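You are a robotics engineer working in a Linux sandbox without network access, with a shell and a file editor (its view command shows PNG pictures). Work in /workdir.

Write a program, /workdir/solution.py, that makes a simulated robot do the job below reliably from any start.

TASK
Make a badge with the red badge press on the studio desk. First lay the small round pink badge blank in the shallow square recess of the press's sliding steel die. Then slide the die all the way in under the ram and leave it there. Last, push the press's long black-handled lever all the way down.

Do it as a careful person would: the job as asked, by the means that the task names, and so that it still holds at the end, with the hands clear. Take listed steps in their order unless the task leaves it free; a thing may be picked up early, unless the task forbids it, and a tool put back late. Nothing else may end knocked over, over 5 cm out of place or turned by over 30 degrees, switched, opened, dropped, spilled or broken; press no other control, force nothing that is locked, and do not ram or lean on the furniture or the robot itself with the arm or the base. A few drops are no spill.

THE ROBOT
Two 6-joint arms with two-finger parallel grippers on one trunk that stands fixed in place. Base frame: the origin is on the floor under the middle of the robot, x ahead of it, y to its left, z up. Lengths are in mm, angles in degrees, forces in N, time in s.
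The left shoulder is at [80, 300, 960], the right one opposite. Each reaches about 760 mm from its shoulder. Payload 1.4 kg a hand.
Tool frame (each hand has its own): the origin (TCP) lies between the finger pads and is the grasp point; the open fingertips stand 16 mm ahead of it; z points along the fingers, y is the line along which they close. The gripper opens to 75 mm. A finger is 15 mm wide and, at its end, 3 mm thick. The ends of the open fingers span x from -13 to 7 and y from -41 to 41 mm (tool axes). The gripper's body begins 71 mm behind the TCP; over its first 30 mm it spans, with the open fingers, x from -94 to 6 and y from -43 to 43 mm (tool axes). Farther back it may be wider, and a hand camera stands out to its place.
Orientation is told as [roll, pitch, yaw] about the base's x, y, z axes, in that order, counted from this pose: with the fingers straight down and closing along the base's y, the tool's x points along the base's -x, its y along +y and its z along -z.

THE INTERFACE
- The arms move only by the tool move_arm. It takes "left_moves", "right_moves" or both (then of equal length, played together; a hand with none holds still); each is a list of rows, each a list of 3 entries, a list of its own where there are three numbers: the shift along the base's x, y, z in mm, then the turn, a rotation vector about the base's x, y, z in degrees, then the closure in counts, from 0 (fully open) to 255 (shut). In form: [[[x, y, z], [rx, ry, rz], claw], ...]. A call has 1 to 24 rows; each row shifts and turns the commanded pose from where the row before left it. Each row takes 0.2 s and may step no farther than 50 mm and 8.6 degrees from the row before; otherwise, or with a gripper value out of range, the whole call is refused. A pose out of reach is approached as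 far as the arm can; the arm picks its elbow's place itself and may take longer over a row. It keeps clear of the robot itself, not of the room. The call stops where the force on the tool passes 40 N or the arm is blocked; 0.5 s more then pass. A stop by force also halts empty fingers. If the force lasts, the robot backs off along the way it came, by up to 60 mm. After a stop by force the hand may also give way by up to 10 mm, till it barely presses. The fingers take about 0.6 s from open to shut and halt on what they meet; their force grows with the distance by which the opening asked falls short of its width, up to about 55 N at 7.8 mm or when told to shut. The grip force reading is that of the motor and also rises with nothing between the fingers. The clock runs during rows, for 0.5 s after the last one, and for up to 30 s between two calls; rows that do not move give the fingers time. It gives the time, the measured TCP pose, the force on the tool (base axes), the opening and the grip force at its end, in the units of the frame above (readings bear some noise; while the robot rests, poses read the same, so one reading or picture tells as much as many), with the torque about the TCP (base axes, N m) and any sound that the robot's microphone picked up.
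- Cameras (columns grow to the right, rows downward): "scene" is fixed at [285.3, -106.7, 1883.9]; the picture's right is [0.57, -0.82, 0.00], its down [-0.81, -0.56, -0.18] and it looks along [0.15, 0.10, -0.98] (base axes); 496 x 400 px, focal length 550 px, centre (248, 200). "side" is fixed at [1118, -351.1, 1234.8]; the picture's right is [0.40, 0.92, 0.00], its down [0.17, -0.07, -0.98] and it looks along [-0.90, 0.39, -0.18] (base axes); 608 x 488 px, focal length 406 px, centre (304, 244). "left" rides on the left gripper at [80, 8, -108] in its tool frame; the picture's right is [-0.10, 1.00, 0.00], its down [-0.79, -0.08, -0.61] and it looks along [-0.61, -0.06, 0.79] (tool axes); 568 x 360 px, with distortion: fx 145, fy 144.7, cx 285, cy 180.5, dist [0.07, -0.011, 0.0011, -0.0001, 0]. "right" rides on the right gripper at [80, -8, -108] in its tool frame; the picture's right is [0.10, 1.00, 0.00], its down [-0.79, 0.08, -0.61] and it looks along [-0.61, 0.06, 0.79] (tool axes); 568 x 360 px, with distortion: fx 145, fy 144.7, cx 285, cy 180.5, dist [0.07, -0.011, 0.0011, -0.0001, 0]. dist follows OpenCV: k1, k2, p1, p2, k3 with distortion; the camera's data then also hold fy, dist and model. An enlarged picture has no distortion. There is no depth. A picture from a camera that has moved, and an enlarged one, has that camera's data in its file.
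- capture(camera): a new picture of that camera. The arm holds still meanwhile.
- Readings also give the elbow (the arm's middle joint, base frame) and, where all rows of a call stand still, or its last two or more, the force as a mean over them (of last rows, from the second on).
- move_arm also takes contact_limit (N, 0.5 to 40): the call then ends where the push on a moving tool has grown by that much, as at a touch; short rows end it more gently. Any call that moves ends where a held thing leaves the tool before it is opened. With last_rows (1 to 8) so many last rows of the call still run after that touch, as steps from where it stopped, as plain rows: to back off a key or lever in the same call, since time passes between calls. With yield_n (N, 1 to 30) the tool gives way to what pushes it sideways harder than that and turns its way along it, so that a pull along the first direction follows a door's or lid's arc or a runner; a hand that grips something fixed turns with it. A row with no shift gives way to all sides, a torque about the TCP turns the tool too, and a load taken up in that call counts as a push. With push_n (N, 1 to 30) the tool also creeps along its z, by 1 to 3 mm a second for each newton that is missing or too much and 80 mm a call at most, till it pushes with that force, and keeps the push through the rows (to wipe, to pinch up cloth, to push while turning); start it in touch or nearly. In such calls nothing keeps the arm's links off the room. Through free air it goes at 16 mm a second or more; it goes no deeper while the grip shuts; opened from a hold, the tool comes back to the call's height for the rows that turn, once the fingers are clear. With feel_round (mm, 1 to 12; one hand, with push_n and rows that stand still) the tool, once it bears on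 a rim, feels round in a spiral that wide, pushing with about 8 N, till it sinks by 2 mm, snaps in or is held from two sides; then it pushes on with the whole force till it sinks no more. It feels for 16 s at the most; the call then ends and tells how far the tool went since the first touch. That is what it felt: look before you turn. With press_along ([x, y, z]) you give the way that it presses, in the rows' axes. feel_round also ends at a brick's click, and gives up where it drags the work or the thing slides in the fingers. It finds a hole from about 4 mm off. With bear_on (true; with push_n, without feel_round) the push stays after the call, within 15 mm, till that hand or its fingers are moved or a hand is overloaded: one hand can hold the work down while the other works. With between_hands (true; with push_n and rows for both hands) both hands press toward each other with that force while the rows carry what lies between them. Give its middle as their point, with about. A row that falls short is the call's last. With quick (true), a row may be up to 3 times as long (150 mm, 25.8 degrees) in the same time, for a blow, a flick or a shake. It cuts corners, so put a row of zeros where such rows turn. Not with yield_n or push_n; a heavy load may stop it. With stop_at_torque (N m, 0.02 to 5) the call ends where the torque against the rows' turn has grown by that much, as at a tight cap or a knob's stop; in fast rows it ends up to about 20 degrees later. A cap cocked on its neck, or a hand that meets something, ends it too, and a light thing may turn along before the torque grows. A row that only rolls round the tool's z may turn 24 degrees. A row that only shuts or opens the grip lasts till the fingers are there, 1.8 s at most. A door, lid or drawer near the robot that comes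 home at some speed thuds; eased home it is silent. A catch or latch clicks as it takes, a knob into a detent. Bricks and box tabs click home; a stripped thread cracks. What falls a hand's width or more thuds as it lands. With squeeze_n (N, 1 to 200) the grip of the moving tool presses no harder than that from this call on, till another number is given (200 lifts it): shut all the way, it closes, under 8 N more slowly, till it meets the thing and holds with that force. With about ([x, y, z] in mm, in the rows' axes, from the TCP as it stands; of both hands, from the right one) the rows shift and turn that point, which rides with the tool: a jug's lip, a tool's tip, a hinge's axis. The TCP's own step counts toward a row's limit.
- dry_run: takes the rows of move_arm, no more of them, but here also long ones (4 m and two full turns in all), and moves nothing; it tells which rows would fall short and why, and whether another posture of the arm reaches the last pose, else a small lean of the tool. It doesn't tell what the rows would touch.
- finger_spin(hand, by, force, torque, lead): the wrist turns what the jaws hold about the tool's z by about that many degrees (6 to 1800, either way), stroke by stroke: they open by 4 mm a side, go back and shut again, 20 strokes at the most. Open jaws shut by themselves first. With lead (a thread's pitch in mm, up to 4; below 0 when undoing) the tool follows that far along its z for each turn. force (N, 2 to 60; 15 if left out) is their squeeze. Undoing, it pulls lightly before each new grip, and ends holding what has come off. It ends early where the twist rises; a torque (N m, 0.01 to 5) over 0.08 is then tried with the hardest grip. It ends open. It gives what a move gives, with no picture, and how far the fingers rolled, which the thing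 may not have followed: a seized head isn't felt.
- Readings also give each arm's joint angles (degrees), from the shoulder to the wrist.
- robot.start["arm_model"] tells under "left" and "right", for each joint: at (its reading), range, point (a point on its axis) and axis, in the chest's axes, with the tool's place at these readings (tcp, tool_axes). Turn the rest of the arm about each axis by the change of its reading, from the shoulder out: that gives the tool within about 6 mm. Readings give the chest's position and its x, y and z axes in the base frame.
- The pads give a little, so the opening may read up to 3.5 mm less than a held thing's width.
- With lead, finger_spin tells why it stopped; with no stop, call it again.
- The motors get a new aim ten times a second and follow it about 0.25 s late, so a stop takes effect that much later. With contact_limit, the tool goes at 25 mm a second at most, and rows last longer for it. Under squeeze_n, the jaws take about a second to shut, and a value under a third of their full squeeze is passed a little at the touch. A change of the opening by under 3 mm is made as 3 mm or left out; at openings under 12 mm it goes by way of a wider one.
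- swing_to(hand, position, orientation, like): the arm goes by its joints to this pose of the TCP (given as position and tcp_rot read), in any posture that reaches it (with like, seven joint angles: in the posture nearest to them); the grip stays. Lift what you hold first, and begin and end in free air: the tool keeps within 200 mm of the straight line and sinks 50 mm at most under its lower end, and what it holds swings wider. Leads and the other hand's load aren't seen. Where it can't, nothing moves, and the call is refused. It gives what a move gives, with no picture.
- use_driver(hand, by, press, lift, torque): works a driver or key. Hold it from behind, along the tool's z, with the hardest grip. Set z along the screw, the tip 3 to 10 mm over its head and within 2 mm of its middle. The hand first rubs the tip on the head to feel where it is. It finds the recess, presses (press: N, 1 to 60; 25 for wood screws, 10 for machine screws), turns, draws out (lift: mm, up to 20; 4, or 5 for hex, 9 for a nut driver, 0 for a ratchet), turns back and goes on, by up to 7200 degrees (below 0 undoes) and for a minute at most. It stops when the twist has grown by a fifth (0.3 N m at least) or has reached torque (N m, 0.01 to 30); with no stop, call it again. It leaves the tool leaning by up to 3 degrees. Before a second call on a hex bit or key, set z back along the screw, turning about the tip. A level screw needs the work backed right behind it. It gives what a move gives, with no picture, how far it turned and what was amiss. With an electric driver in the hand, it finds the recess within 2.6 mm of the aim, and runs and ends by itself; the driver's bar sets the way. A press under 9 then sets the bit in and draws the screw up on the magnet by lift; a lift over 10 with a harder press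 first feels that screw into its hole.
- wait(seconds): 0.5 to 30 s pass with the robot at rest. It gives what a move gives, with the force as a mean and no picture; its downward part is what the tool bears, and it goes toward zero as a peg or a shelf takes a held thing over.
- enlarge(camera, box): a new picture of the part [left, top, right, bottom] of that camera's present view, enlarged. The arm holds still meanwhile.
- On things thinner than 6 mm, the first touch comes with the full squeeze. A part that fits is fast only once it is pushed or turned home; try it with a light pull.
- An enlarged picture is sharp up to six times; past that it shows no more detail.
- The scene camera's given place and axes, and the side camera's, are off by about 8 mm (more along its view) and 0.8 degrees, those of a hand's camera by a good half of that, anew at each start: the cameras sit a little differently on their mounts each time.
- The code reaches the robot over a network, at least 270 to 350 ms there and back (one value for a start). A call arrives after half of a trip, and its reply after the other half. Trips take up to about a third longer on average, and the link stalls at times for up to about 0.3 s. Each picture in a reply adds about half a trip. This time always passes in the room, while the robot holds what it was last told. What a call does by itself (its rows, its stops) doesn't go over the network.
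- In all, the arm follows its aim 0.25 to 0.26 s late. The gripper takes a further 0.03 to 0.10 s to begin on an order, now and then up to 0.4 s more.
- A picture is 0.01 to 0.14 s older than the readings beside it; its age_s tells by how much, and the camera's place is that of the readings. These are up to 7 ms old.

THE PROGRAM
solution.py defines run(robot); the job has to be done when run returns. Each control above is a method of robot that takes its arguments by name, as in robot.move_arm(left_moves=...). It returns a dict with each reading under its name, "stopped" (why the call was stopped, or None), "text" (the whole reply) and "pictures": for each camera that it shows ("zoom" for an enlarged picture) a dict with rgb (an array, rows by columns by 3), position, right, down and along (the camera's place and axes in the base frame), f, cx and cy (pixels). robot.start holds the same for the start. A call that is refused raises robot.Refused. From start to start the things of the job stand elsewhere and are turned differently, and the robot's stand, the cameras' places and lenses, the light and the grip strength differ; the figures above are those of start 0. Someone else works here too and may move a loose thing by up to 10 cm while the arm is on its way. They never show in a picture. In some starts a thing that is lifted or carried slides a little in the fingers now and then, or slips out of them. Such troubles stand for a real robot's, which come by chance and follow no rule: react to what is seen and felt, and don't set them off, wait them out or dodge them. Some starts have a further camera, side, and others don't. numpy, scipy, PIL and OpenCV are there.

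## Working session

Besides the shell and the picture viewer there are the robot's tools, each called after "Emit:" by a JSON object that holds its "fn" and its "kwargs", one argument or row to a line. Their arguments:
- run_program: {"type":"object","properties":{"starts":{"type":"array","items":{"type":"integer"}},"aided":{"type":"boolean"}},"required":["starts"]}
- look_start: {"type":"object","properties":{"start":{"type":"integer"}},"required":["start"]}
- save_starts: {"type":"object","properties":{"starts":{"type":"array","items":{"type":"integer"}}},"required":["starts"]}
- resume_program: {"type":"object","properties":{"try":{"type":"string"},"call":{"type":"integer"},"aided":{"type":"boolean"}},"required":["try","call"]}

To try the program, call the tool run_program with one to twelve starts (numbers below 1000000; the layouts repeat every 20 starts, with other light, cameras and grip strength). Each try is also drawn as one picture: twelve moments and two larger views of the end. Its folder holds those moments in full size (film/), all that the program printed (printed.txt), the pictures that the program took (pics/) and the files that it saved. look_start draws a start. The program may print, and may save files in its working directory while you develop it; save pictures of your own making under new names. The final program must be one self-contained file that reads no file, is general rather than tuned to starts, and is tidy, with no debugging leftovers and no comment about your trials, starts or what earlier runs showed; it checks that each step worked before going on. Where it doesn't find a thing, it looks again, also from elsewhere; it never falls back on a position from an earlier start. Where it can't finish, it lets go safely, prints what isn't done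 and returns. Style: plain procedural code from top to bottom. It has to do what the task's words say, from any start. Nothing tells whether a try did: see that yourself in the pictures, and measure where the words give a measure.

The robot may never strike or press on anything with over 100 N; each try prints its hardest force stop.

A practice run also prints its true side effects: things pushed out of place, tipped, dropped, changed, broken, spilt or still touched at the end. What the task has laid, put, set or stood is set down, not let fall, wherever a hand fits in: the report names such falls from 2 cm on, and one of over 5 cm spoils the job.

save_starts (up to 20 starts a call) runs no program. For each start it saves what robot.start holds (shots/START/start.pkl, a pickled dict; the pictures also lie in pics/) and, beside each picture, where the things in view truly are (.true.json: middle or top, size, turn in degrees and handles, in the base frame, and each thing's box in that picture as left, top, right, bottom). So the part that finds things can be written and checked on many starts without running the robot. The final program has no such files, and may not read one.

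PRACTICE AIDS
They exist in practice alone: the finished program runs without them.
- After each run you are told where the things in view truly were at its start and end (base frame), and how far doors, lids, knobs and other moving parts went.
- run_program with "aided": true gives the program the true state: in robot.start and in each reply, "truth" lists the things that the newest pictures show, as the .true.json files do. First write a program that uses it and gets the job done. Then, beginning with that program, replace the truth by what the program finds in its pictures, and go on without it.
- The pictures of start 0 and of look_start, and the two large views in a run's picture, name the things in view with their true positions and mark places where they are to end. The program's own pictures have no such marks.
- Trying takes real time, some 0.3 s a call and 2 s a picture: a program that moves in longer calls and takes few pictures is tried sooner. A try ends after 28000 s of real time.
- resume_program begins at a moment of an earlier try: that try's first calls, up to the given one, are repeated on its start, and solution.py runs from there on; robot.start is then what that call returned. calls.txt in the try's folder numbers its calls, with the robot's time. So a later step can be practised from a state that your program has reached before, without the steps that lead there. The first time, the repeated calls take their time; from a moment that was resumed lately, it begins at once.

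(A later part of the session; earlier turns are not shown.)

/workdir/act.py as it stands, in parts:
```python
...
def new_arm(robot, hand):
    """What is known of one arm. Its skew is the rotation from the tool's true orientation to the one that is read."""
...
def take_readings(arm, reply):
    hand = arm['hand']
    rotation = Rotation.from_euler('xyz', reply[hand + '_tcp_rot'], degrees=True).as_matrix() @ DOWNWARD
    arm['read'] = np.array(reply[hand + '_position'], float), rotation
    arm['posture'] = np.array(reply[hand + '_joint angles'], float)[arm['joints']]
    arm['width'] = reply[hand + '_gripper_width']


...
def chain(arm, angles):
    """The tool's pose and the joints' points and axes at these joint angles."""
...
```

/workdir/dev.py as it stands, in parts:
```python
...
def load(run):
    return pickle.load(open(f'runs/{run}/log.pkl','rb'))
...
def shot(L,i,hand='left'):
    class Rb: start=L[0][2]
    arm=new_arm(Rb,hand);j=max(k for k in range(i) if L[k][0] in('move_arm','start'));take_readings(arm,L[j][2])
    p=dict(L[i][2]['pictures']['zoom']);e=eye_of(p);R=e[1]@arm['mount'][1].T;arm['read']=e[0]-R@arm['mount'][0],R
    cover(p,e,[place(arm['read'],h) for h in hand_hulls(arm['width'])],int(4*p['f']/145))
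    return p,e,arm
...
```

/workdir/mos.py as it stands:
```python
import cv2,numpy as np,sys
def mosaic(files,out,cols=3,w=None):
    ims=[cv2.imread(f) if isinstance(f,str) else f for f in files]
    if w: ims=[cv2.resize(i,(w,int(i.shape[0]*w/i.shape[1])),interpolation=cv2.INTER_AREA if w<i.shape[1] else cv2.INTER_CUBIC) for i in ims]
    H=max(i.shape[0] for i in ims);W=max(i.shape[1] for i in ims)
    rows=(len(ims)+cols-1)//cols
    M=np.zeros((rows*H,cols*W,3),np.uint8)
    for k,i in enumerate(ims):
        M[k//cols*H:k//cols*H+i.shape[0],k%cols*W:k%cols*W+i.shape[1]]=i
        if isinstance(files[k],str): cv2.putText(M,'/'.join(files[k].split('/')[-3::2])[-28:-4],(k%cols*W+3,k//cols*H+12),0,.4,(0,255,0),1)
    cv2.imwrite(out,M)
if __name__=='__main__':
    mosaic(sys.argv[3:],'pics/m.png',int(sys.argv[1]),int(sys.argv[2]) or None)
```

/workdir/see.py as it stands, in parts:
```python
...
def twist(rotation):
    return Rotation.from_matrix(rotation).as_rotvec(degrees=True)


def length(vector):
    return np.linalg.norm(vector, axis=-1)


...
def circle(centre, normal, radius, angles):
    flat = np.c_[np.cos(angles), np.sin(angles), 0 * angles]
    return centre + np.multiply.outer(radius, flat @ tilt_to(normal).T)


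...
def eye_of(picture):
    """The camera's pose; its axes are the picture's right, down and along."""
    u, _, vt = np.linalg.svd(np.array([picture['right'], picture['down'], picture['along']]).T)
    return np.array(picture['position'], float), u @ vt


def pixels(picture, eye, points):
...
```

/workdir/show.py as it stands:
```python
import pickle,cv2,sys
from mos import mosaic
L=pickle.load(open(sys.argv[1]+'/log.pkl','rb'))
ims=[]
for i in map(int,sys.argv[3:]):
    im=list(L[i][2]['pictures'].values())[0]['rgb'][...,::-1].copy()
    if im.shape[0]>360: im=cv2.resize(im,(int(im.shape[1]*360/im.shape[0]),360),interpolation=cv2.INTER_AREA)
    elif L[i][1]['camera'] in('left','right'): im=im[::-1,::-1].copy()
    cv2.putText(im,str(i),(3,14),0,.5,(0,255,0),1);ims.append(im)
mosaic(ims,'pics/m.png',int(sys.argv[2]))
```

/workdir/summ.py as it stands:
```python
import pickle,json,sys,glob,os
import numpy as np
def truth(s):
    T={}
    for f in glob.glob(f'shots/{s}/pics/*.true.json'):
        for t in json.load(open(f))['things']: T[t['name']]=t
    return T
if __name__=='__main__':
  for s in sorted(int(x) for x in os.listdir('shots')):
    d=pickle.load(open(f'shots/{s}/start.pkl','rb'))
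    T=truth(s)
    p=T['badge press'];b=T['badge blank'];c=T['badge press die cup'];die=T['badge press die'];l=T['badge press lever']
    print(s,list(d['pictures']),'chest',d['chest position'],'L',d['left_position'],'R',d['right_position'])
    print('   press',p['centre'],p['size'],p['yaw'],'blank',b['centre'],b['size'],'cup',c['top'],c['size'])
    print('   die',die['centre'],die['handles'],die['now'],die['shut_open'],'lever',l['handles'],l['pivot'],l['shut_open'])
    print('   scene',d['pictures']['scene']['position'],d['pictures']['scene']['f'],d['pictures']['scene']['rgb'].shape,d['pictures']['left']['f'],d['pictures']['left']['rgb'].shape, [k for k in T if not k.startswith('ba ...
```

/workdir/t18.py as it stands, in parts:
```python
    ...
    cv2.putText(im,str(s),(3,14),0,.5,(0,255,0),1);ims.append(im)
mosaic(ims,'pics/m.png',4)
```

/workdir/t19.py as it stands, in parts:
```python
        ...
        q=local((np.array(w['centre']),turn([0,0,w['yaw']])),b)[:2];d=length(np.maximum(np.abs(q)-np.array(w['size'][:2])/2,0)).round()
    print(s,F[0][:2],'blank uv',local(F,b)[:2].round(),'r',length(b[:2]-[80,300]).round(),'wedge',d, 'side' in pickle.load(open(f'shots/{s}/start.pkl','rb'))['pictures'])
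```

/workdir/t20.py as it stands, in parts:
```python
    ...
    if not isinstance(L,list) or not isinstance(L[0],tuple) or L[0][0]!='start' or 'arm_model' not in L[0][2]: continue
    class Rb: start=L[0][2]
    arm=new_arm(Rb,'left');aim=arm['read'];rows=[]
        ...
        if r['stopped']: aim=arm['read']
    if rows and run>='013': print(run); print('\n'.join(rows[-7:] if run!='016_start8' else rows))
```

```bash
cd /workdir && sed -i "s/    class Rb: start=L\[0\]\[2\]/    if 'left' not in L[0][2]['pictures']: L[0][2]['pictures']=pickle.load(open('shots\/0\/start.pkl','rb'))['pictures']\n    class Rb: start=L[0][2]/; s/rows\[-7:\] if run!='016_start8' else rows/rows[-4:] if run!='016_start8' else rows[:3]+rows[-4:]/" t20.py && python3 t20.py 2>&1 | tail -n 32; python3 - <<'E'
import pickle
L=pickle.load(open('/workdir/runs/016_start8/log.pkl','rb'))
for i in (144,145,167,168): print(i,L[i][1]['left_moves'][0],'\n',L[i][2]['text'][:420].replace('\n',' | '))
E
```

```text
014_start0
10 n1 d103 a7 None F[-4.  3.  9.] 
11 n1 d110 a7 None F[-3.  3.  9.] 
12 n1 d112 a6 None F[-0. -0.  8.] 
13 n1 d119 a5 None F[-2.  1.  8.] 
015_start0
4 n2 d62 a11 [ 0. -5. -6. 21.  4.  3.] F[ 12. -12.   2.] 
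5 n2 d87 a10 [  0.  -3. -11.   5.   4.  -0.] F[2. 0. 0.] 
6 n2 d86 a11 [  0.  -2. -12.   3.   4.  -1.] F[ 4. -3.  3.] 
7 n2 d85 a11 [  0.   1. -13.   1.   5.  -1.] F[3. 0. 2.] 
016_start11
198 n13 d53 a28 [  2. -12.  29. -24.  20.  20.] F[ 1. -2.  1.] 
199 n1 d53 a28 [  2. -12.  30. -24.  20.  20.] F[-6.  5. -1.] 
200 n1 d55 a28 [  2. -12.  29. -23.  20.  20.] F[ 6. -6.  2.] 
201 n11 d56 a28 [  3.  -2.  10. -14.  21.  20.] F[ 3. -6.  1.] 
016_start12
313 n13 d66 a4 [ -1.  -2.  16. -10.  -2.  -0.] F[-12.  12.   1.] 
314 n1 d62 a5 [-1. -3. 15. -8. -2. -0.] F[ 1. -5.  7.] 
315 n1 d56 a4 [-1. -1. 12. -7. -2. -1.] F[-0. -4.  8.] 
316 n11 d60 a7 [0. 2. 5. 1. 0. 1.] F[ 4. -6.  2.] 
016_start2
59 n4 d51 a10 [ 0. -1. -2. -7. -0.  0.] F[-8. -0.  1.] 
60 n4 d66 a12 [ 0. -1. -3. -9. -0.  0.] F[-9. -0. -2.] 
71 n2 d49 a10 [-0.  3.  3.  5. -1.  1.] F[-6.  1. 10.] 
016_start8
31 n8 d47 a7 [-1.  3.  1.  2.  1. -0.] F[-5.  3. 11.] 
33 n8 d53 a7 [-1.  4.  1.  2.  2. -0.] F[-5.  2. 12.] 
35 n1 d54 a8 [-1.  4.  1.  2.  2. -0.] F[-5.  1. 12.] 
170 n3 d51 a12 [ -0.  10. -17.  -5.   1.  -1.] F[1. 0. 3.] 
171 n1 d54 a12 [ -0.  10. -18.  -5.   1.  -1.] F[ 1. -1.  3.] 
172 n2 d79 a17 None F[-10.  14.  -3.] 
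173 n11 d88 a18 [ -0.   5.  -9. -14.   1.  -3.] F[ 5. -6. -0.] 
144 [[2.2194309955490894, -2.1767862394111717, 6.1915352914411415], [-0.9144961812797386, -0.9103835743982318, 0.003259775819750347], 255] 
 clock: 189.7 | left_position: [550.8, -194.4, 804.4] | left_tcp_rot: [2.5, -54.8, -48.0] | left_contact_force: [-6.3, 6.4, -3.9] | left_mean force: [-7.9, 8.16, -3.65] | left_ft_torque: [0.13, 0.09, 0.02] | left_gripper_width: 15.9 | left_grasp_force: 12.2 | left_joint angles: [45.4, 76.6, 0.0, 37.0, 11.6, 90.3, -1.5] | left_elbow: [254.0, 103.0, 1021.1] | right_position: [398.1, -303.2, 884.5] | right_tcp_rot: [-0.4, -0.3, -0.1] | right_co
145 [[2.0651842557409736, -2.0193712154330683, 6.327465679343675], [-0.91440143560971, -0.910477906734773, 0.0035468253456715226], 255] 
 clock: 191.8 | left_position: [550.2, -193.1, 802.2] | left_tcp_rot: [2.7, -54.7, -48.2] | left_contact_force: [-2.4, 2.0, -0.8] | left_mean force: [-3.9, 4.69, -2.42] | left_ft_torque: [0.13, 0.02, 0.07] | left_gripper_width: 15.9 | left_grasp_force: 11.8 | left_joint angles: [45.3, 76.3, 0.0, 38.0, 11.1, 90.4, -1.6] | left_elbow: [254.1, 103.0, 1023.1] | right_position: [398.1, -303.2, 884.5] | right_tcp_rot: [-0.4, -0.3, -0.1] | right_co
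167 [[-3.712648525460414, 3.444800044790005, -5.988117725973893], [0.8546159715848979, 1.033663814353981, 0.10929186321765522], 150] 
 clock: 226.5 | left_position: [464.1, -148.9, 901.0] | left_tcp_rot: [31.4, -0.1, -136.9] | left_contact_force: [3.4, -2.4, 11.1] | left_mean force: [2.91, -2.47, 11.37] | left_ft_torque: [0.28, 0.14, -0.04] | left_gripper_width: 31.5 | left_grasp_force: 3.9 | left_joint angles: [53.0, 52.7, 0.0, 54.3, 41.8, 93.1, -84.8] | left_elbow: [198.1, 115.9, 1119.9] | right_position: [398.1, -303.3, 884.5] | right_tcp_rot: [-0.4, -0.3, -0.1] | right
168 [[-3.3758480598784786, 3.167494245414531, -5.0118832730279905], [0.7590853768816318, 0.9086551870226498, 0.11101474861616971], 150] 
 clock: 228.6 | left_position: [479.2, -160.2, 951.3] | left_tcp_rot: [39.5, 1.1, -136.1] | left_contact_force: [-1.2, 2.6, 6.8] | left_mean force: [2.8, -2.14, 11.72] | left_ft_torque: [0.13, 0.35, 0.02] | left_gripper_width: 31.3 | left_grasp_force: 2.3 | left_joint angles: [53.1, 49.8, 0.0, 52.7, 38.4, 95.3, -85.3] | left_elbow: [192.9, 123.0, 1131.0] | right_position: [398.1, -303.3, 884.5] | right_tcp_rot: [-0.4, -0.3, -0.1] | right_con
```

```bash
cd /workdir && python3 - <<'E'
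import pickle
for run,i in (('016_start2',80),('016_start11',196)):
    L=pickle.load(open(f'/workdir/runs/{run}/log.pkl','rb'))
    print(L[i][1], L[i][2]['clock'])
E
sed -n '79,82p' runs/016_start2/calls.txt; sed -n '195,198p' runs/016_start11/calls.txt
```

```text
{'left_moves': [[[-6.138489589252799, 0.17376108823714276, -4.372636645115108], [-0.14292533910895255, 1.5711226353992933, 0.06465788125702054], 150], [[0.0, 0.0, 0.0], [0.0, 0.0, 0.0], 150], [[0.0, 0.0, 0.0], [0.0, 0.0, 0.0], 150]]} 115.8
{'left_moves': [[[-3.648197519203933, 2.5553545238994104, -5.349836724519889], [0.6379263584007115, 1.02089575894341, 0.1008939831900258], 150], [[-3.648197519203933, 2.5553545238994104, -5.349836724519889], [0.6379263584007115, 1.02089575894341, 0.1008939831900258], 150], [[0.0, 0.0, 0.0], [0.0, 0.0, 0.0], 150], [[0.0, 0.0, 0.0], [0.0, 0.0, 0.0], 150]]} 259.3
79 114.3 s move_arm
80 115.8 s move_arm
81 121.5 s move_arm
82 123.4 s move_arm
195 257.7 s move_arm
196 259.3 s move_arm
197 265.0 s move_arm
198 268.4 s move_arm
```

```bash
cd /workdir && cat > solution.py <<'E'
import numpy as np
def run(robot):
    s=robot.start
    step=[[-6.14,0.17,-4.37],[-0.14,1.57,0.06],150] if s['left_position'][1]>100 else [[-7.3,5.1,-10.7],[1.28,2.04,0.2],150]
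    z=[[0,0,0],[0,0,0],150]
    for k in range(16):
        r=robot.move_arm(left_moves=[step,z,z])
        t={t['name']:t for t in r.get('truth') or []}
        print(k,r['left_position'],r['left_tcp_rot'],np.round(r['left_contact_force']),t.get('badge press lever',{}).get('now'),r['stopped'])
        if r['stopped']: break
E
```

```text
(no output)
```

Emit:
{"fn": "resume_program", "kwargs": {
  "try": "016_start2",
  "call": 80,
  "aided": true
}}

```text
start 2: the program ran to its end; ended at 129 s after 9 calls; force stops 1, the hardest at 42 N; side effects: badger lever is still touched; picture: runs/017_start2/film.png
truly, at the start (base frame, mm): badge blank middle [405.0, 434.0, 747.0], turned 153.0 degrees; badge press die cup top [360.0, 300.0, 782.0], turned -90.0 degrees; badge press die middle [355.0, 300.0, 774.0], slid to 0.0 (shut 0.0, open 115.0); badge press lever middle [439.0, 300.0, 1084.0], turned to -0.0 degrees (shut 0.0, open 55.0); plectrum middle [290.0, 161.0, 746.0], turned -90.0 degrees; badge press ram middle [475.0, 300.0, 845.0], slid to 0.0 (shut 0.0, open 29.0); badge press middle [440.0, 300.0, 840.0], turned -90.0 degrees; keyboard pitch wheel middle [521.0, 492.0, 804.0], turned to -0.0 degrees (shut -40.0, open 40.0); keyboard modulation wheel middle [542.0, 492.0, 804.0], turned to -0.0 degrees (shut -40.0, open 40.0); c two key middle [570.0, 488.0, 798.0], slid to -0.0 (shut 0.0, open 9.0); d two key middle [595.0, 481.0, 798.0], slid to -0.0 (shut 0.0, open 9.0); c sharp two key middle [584.0, 519.0, 804.0], slid to -0.0 (shut 0.0, open 9.0); e two key middle [620.0, 488.0, 798.0], slid to -0.0 (shut 0.0, open 9.0); d sharp two key middle [607.0, 519.0, 804.0], slid to -0.0 (shut 0.0, open 9.0); f two key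 middle [641.0, 488.0, 798.0], slid to -0.0 (shut 0.0, open 9.0); g two key middle [666.0, 481.0, 798.0], slid to -0.0 (shut 0.0, open 9.0)
truly, at the end (base frame, mm): badge blank middle [476.0, 300.0, 784.0], turned 115.0 degrees; badge press die cup top [475.0, 300.0, 782.0], turned -90.0 degrees; badge press die middle [471.0, 300.0, 774.0], slid to 115.0 (shut 0.0, open 115.0); badge press lever middle [362.0, 300.0, 952.0], turned to 49.7 degrees (shut 0.0, open 55.0); badge press ram middle [475.0, 300.0, 819.0], slid to 26.2 (shut 0.0, open 29.0); badge press middle [440.0, 300.0, 840.0], turned -90.0 degrees; plectrum middle [290.0, 161.0, 746.0], turned -90.0 degrees; keyboard pitch wheel middle [521.0, 492.0, 804.0], turned to -0.0 degrees (shut -40.0, open 40.0); keyboard modulation wheel middle [542.0, 492.0, 804.0], turned to -0.0 degrees (shut -40.0, open 40.0); c two key middle [570.0, 488.0, 798.0], slid to -0.0 (shut 0.0, open 9.0); d two key middle [595.0, 481.0, 798.0], slid to -0.0 (shut 0.0, open 9.0); c sharp two key middle [584.0, 519.0, 804.0], slid to -0.0 (shut 0.0, open 9.0); e two key middle [620.0, 488.0, 798.0], slid to -0.0 (shut 0.0, open 9.0); d sharp two key middle [607.0, 519.0, 804.0], slid to -0.0 (shut 0.0, open 9.0); f two key middle [641.0, 488.0, 798.0], slid to -0.0 (shut 0.0, open 9.0); g two key middle [666.0, 481.0, 798.0], slid to -0.0 (shut 0.0, open 9.0)
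truly, parts that move: badge press die slides from 0 (shut) to 115 (open) mm: 0 at the start, 0 to 115 on the way, 115 at the end; badge press lever turns from 0 (shut) to 55 (open) degrees: -0 at the start, -0 to 51.3 on the way, 49.7 at the end; badge press ram slides from 0 (shut) to 29 (open) mm: 0 at the start, 0 to 27 on the way, 26.2 at the end; keyboard pitch wheel turns from -40 (shut) to 40 (open) degrees: -0 at the start, -0 to -0 on the way, -0 at the end; keyboard modulation wheel turns from -40 (shut) to 40 (open) degrees: -0 at the start, -0 to -0 on the way, -0 at the end; c two key slides from 0 (shut) to 9 (open) mm: -0 at the start, -0 to -0 on the way, -0 at the end; d two key slides from 0 (shut) to 9 (open) mm: -0 at the start, -0 to -0 on the way, -0 at the end; c sharp two key slides from 0 (shut) to 9 (open) mm: -0 at the start, -0 to -0 on the way, -0 at the end
0 [318.4, 272.5, 899.8] [16.6, 0.3, -90.6] [-6. -2. 19.] 51.2 None
1 [318.4, 272.3, 898.8] [16.4, 0.1, -90.7] [-7. -3. 21.] 51.2 None
2 [318.2, 271.8, 898.3] [16.5, -0.2, -90.6] [-6.  0. 23.] 51.2 None
3 [317.5, 271.4, 897.7] [16.3, -0.4, -90.6] [-7.  1. 25.] 51.2 None
4 [315.8, 272.0, 896.1] [15.7, -0.3, -90.5] [-8.  0. 28.] 51.2 None
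5 [315.4, 271.9, 895.4] [15.6, -0.3, -90.5] [-10.   0.  30.] 51.2 None
6 [315.2, 271.8, 895.0] [15.4, -0.3, -90.5] [-11.  -0.  34.] 51.2 None
7 [314.8, 271.7, 894.5] [15.4, -0.4, -90.5] [-10.   2.  37.] 51.3 None
8 [321.1, 273.2, 909.2] [18.0, 0.8, -90.5] [-4. -0. 10.] 49.7 stopped in row 2 (left hand): the force on the tool passed its limit at 42 N (the readings are from after the stop); the commanded pose is now the measured one
```

Emit:
{"fn": "resume_program", "kwargs": {
  "try": "016_start11",
  "call": 196,
  "aided": true
}}

```text
start 11: the program ran to its end; ended at 264 s after 3 calls; force stops 0; side effects: badger lever is still touched; picture: runs/018_start11/film.png
truly, at the start (base frame, mm): badge blank middle [628.0, 181.0, 747.0], turned 128.0 degrees; badge press die cup top [573.0, -78.0, 782.0], turned -135.0 degrees; badge press die middle [570.0, -75.0, 774.0], slid to 0.0 (shut 0.0, open 115.0); badge press lever middle [628.0, -133.0, 1084.0], turned to -0.0 degrees (shut 0.0, open 55.0); plectrum middle [425.0, -126.0, 746.0], turned -135.0 degrees; badge press ram middle [654.0, -159.0, 845.0], slid to 0.0 (shut 0.0, open 29.0); badge press middle [629.0, -134.0, 840.0], turned -135.0 degrees
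truly, at the end (base frame, mm): badge blank middle [653.0, -159.0, 784.0], turned 71.0 degrees; badge press die cup top [654.0, -159.0, 782.0], turned -135.0 degrees; badge press die middle [651.0, -156.0, 774.0], slid to 115.0 (shut 0.0, open 115.0); badge press lever middle [577.0, -82.0, 974.0], turned to 42.8 degrees (shut 0.0, open 55.0); badge press ram middle [654.0, -159.0, 822.0], slid to 22.6 (shut 0.0, open 29.0); badge press middle [629.0, -134.0, 840.0], turned -135.0 degrees; plectrum middle [425.0, -126.0, 746.0], turned -135.0 degrees; keyboard pitch wheel middle [822.0, -56.0, 804.0], turned to -0.0 degrees (shut -40.0, open 40.0); keyboard modulation wheel middle [837.0, -71.0, 804.0], turned to -0.0 degrees (shut -40.0, open 40.0); c two key middle [855.0, -93.0, 798.0], slid to -0.0 (shut 0.0, open 9.0); d two key middle [867.0, -116.0, 798.0], slid to -0.0 (shut 0.0, open 9.0); c sharp two key middle [886.0, -81.0, 804.0], slid to -0.0 (shut 0.0, open 9.0); e two key middle [890.0, -129.0, 798.0], slid to -0.0 (shut 0.0, open 9.0); d sharp two key middle [902.0, -98.0, 804.0], slid to -0.0 (shut 0.0, open 9.0); f two key middle [904.0, -143.0, 798.0], slid to -0.0 (shut 0.0, open 9.0); g two key middle [917.0, -166.0, 798.0], slid to -0.0 (shut 0.0, open 9.0)
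truly, parts that move: badge press die slides from 0 (shut) to 115 (open) mm: 0 at the start, 0 to 115 on the way, 115 at the end; badge press lever turns from 0 (shut) to 55 (open) degrees: -0 at the start, -0 to 51.2 on the way, 42.8 at the end; badge press ram slides from 0 (shut) to 29 (open) mm: 0 at the start, 0 to 27 on the way, 22.6 at the end; keyboard pitch wheel turns from -40 (shut) to 40 (open) degrees: -0 at the start, -0 to -0 on the way, -0 at the end; keyboard modulation wheel turns from -40 (shut) to 40 (open) degrees: -0 at the start, -0 to -0 on the way, -0 at the end; c two key slides from 0 (shut) to 9 (open) mm: -0 at the start, -0 to -0 on the way, -0 at the end; d two key slides from 0 (shut) to 9 (open) mm: -0 at the start, -0 to -0 on the way, -0 at the end; c sharp two key slides from 0 (shut) to 9 (open) mm: -0 at the start, -0 to -0 on the way, -0 at the end
0 [524.8, -71.0, 894.3] [19.7, -0.4, -134.7] [-6.  4. 21.] 51.2 None
1 [524.8, -70.8, 893.6] [19.7, -0.4, -134.7] [-6.  5. 22.] 51.2 None
2 [537.8, -79.3, 942.3] [27.1, 1.2, -134.3] [-1.  1.  8.] 44.3 stopped in row 3 (left hand): the arm was blocked (hand on something outside); the commanded pose is now the measured one
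```

```bash
cd /workdir && grep -E "^#(7[0-9]|8[0-4]) " runs/016_start11/out.txt | cut -c1-150 | sed 's/\[629.0, -134.0, 840.0\]//'; python3 - <<'E'
from dev import *
for run in ('016_start11','016_start12','016_start2'):
    L=load(run)
    class Rb: start=L[0][2]
    arm=new_arm(Rb,'left');d=[]
    for n,k,r in L:
        if n=='move_arm':
            take_readings(arm,r);t=chain(arm,arm['posture'])[0];d.append(np.r_[t[0]-arm['read'][0],length(twist(t[1]@arm['read'][1].T))])
    d=np.array(d);print(run,np.median(d,0),np.abs(d).max(0))
E
```

```text
#70   !! ['left hand out of reach, approached as far as the arm can: row 2 (row 2: the arm is stretched; short by 26.0 mm and 3.0 degrees)']
#70   truth 93.60 [569.0, -80.0, 787.0] 1 -0.00 -0.00 
#71 ring [572.66 -85.27 791.28] [0.15 1.49] share 0.85
#71 held [-3.23 -0.48 -3.23] [0.15 1.49] 37.10
#72 press span 0 share 0.95 slide 0.16 shift [0.91 -0.03 0.50] turn [-0.04 0.00 -0.00]
#72 place error [-1.28 -4.63] gap 0.12 slope 0.01
#73   !! ['left hand out of reach, approached as far as the arm can: row 2 (row 2: the arm is stretched; short by 20.0 mm and 2.0 degrees)']
#73   truth 96.70 [570.0, -80.0, 808.0] 1 -0.00 -0.00 
#74 ring [571.78 -84.33 814.50] [-0.17 1.30] share 1.00
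#74 held [-3.20 -0.45 -3.27] [-0.17 1.30] 37.10
#75 press span 0 share 0.93 slide 0.18 shift [-3.66 -1.51 -1.54] turn [-0.12 0.04 -0.11]
#75 place error [3.08 -2.51] gap 28.33 slope 0.77
#76   truth 100.90 [566.0, -78.0, 787.0] 0 0.00 -0.00 
#77 ring [570.19 -83.03 790.73] [0.03 -0.21] share 0.77
#77 held [-2.86 -0.47 -3.28] [0.03 -0.21] 37.10
#78 press span 0 share 0.96 slide 0.17 shift [3.96 1.45 0.76] turn [0.12 0.01 0.09]
#78 place error [-4.88 -4.66] gap 0.55 slope 0.16
#79   !! ['left hand out of reach, approached as far as the arm can: row 2 (row 2: the arm is stretched; short by 20.0 mm and 3.0 degrees)']
#79   truth 103.80 [574.0, -82.0, 805.0] 1 0.00 -0.00 
#80 ring [581.80 -111.00 798.56] [-0.02 -19.59] share 0.35
#81   truth 106.00 [571.0, -80.0, 788.0] 1 0.00 -0.00 
#82   truth 108.10 [571.0, -80.0, 786.0] 5 0.00 -0.00 
#83   !! ['left hand out of reach, approached as far as the arm can: row 3 (row 3: the arm is stretched; short by 8.0 mm and 0.0 degrees)']
016_start11 [-0.   -0.04 -0.04  0.08] [0.64 0.69 1.14 0.15]
016_start12 [ 0.02 -0.01 -0.29  0.07] [0.64 0.74 1.02 0.16]
016_start2 [ 0.1  -0.03 -0.01  0.09] [0.65 0.57 0.52 0.14]
```

```bash
cd /workdir && cat > t21.py <<'E'
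from dev import *
ims=[]
for s in (0,4,8,11):
    S=pickle.load(open(f'shots/{s}/start.pkl','rb'))
    for c in ('left','right','side'):
        im=S['pictures'][c]['rgb'][...,::-1].copy()
        if c=='side':
            p=S['pictures'][c];q=pixels(p,eye_of(p),np.array([280,-470,900.]));cv2.circle(im,tuple(np.rint(q).astype(int)),5,(0,255,0),-1);im=cv2.resize(im,(448,360))
        else: im=im[::-1,::-1].copy()
        cv2.putText(im,f'{s} {c}',(3,14),0,.5,(0,255,0),1);ims.append(im)
mosaic(ims,'pics/m.png',3)
E
python3 t21.py
```

```text
(no output)
```

View /workdir/pics/m.png

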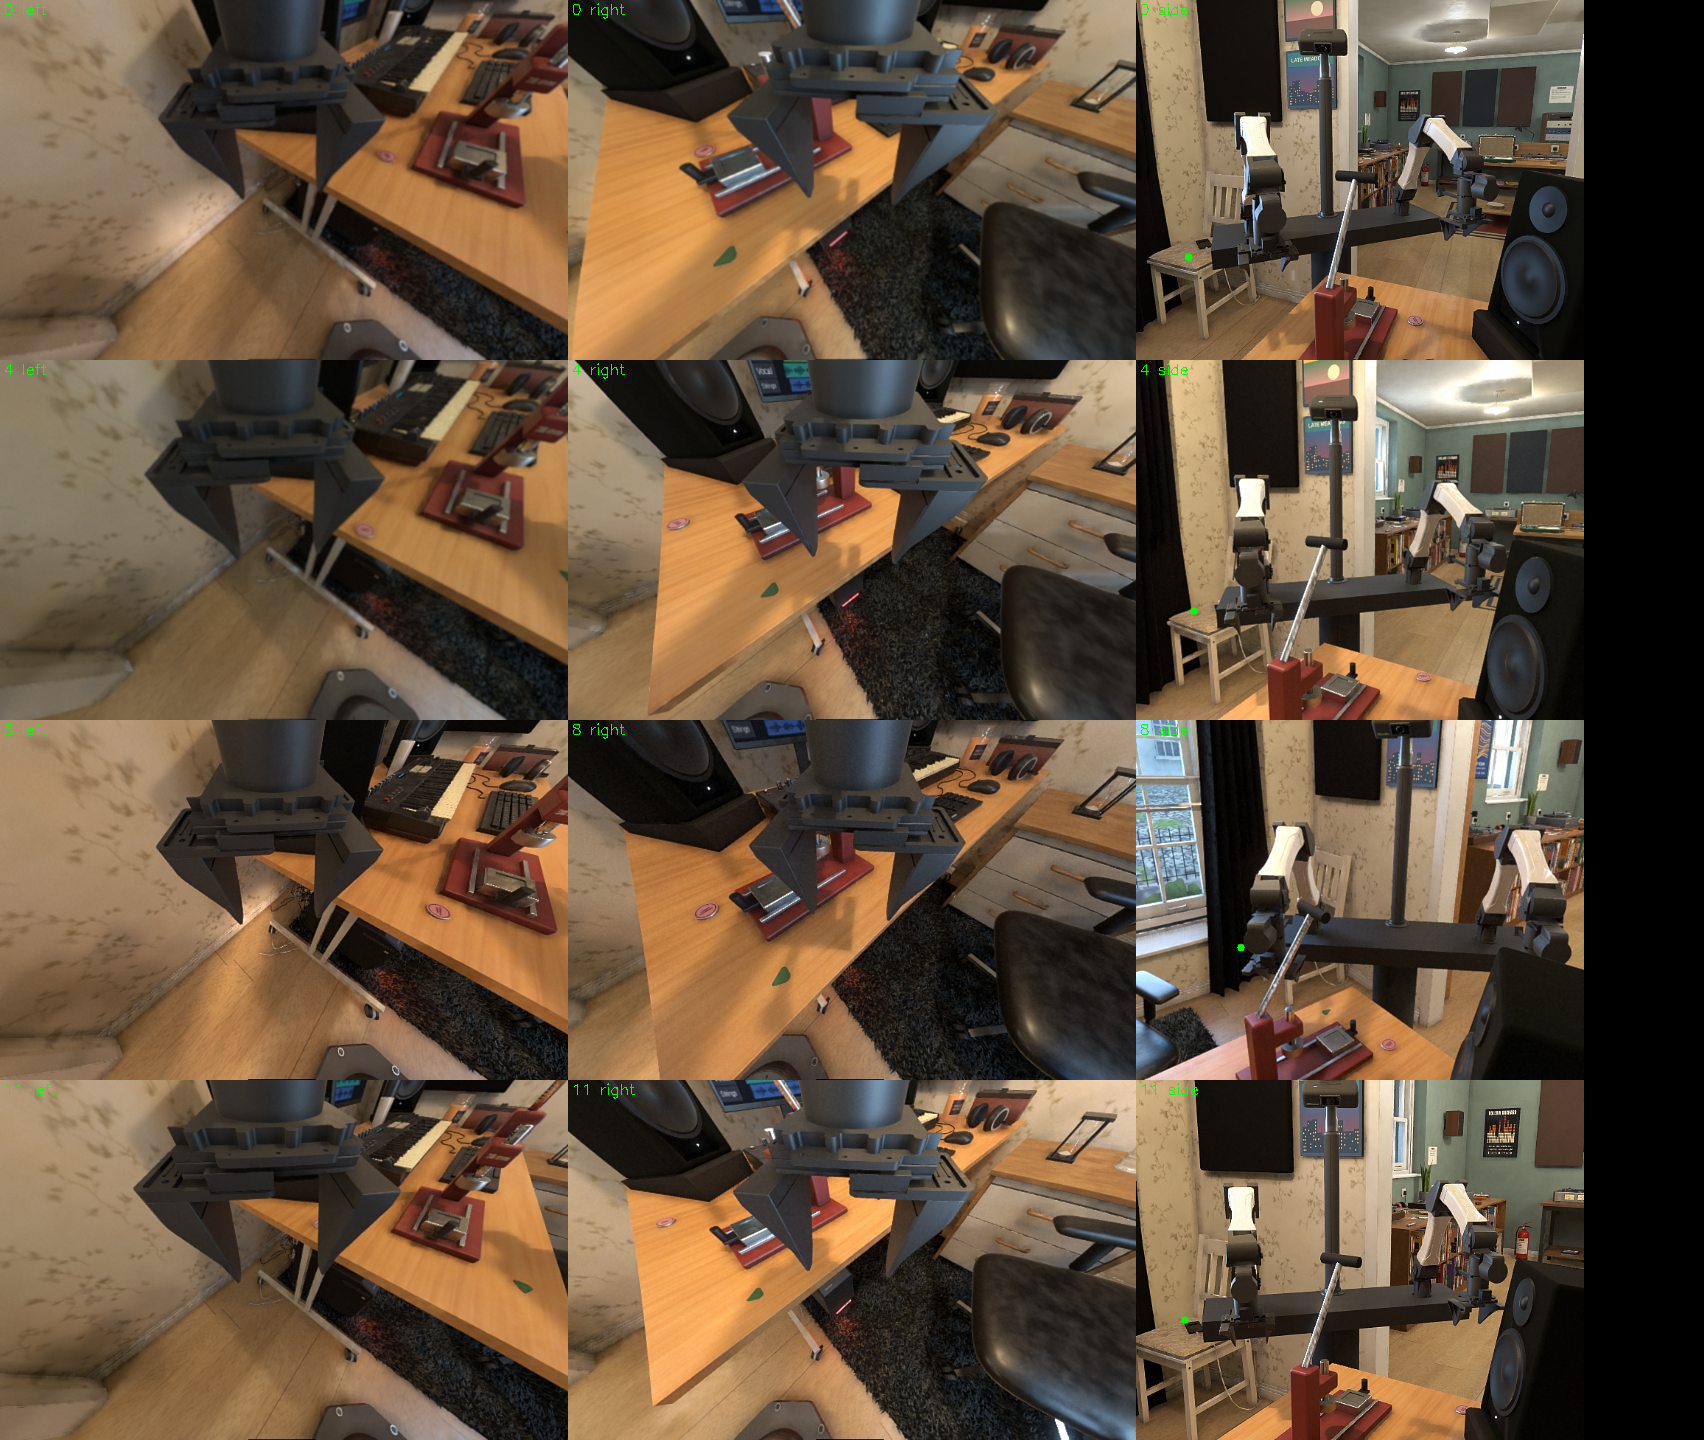

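```bash
cd /workdir && python3 show.py runs/016_start11 2 71 74 77 80; python3 - <<'E'
from dev import *
L=load('016_start11')
for i in (74,77,80):
    p,e,arm=shot(L,i);print(i,L[i-1][2]['left_position'],arm['read'][0],L[i][1]['box'],L[i][2].get('left_position'))
E
```

```text
74 [576.5, -82.2, 838.4] [569.75 -79.37 826.67] [237, 133, 334, 194] None
77 [568.9, -78.1, 802.5] [568.36 -78.38 803.15] [237, 133, 334, 194] None
80 [577.2, -84.1, 830.6] [571.97 -80.64 814.76] [237, 132, 334, 194] None
```

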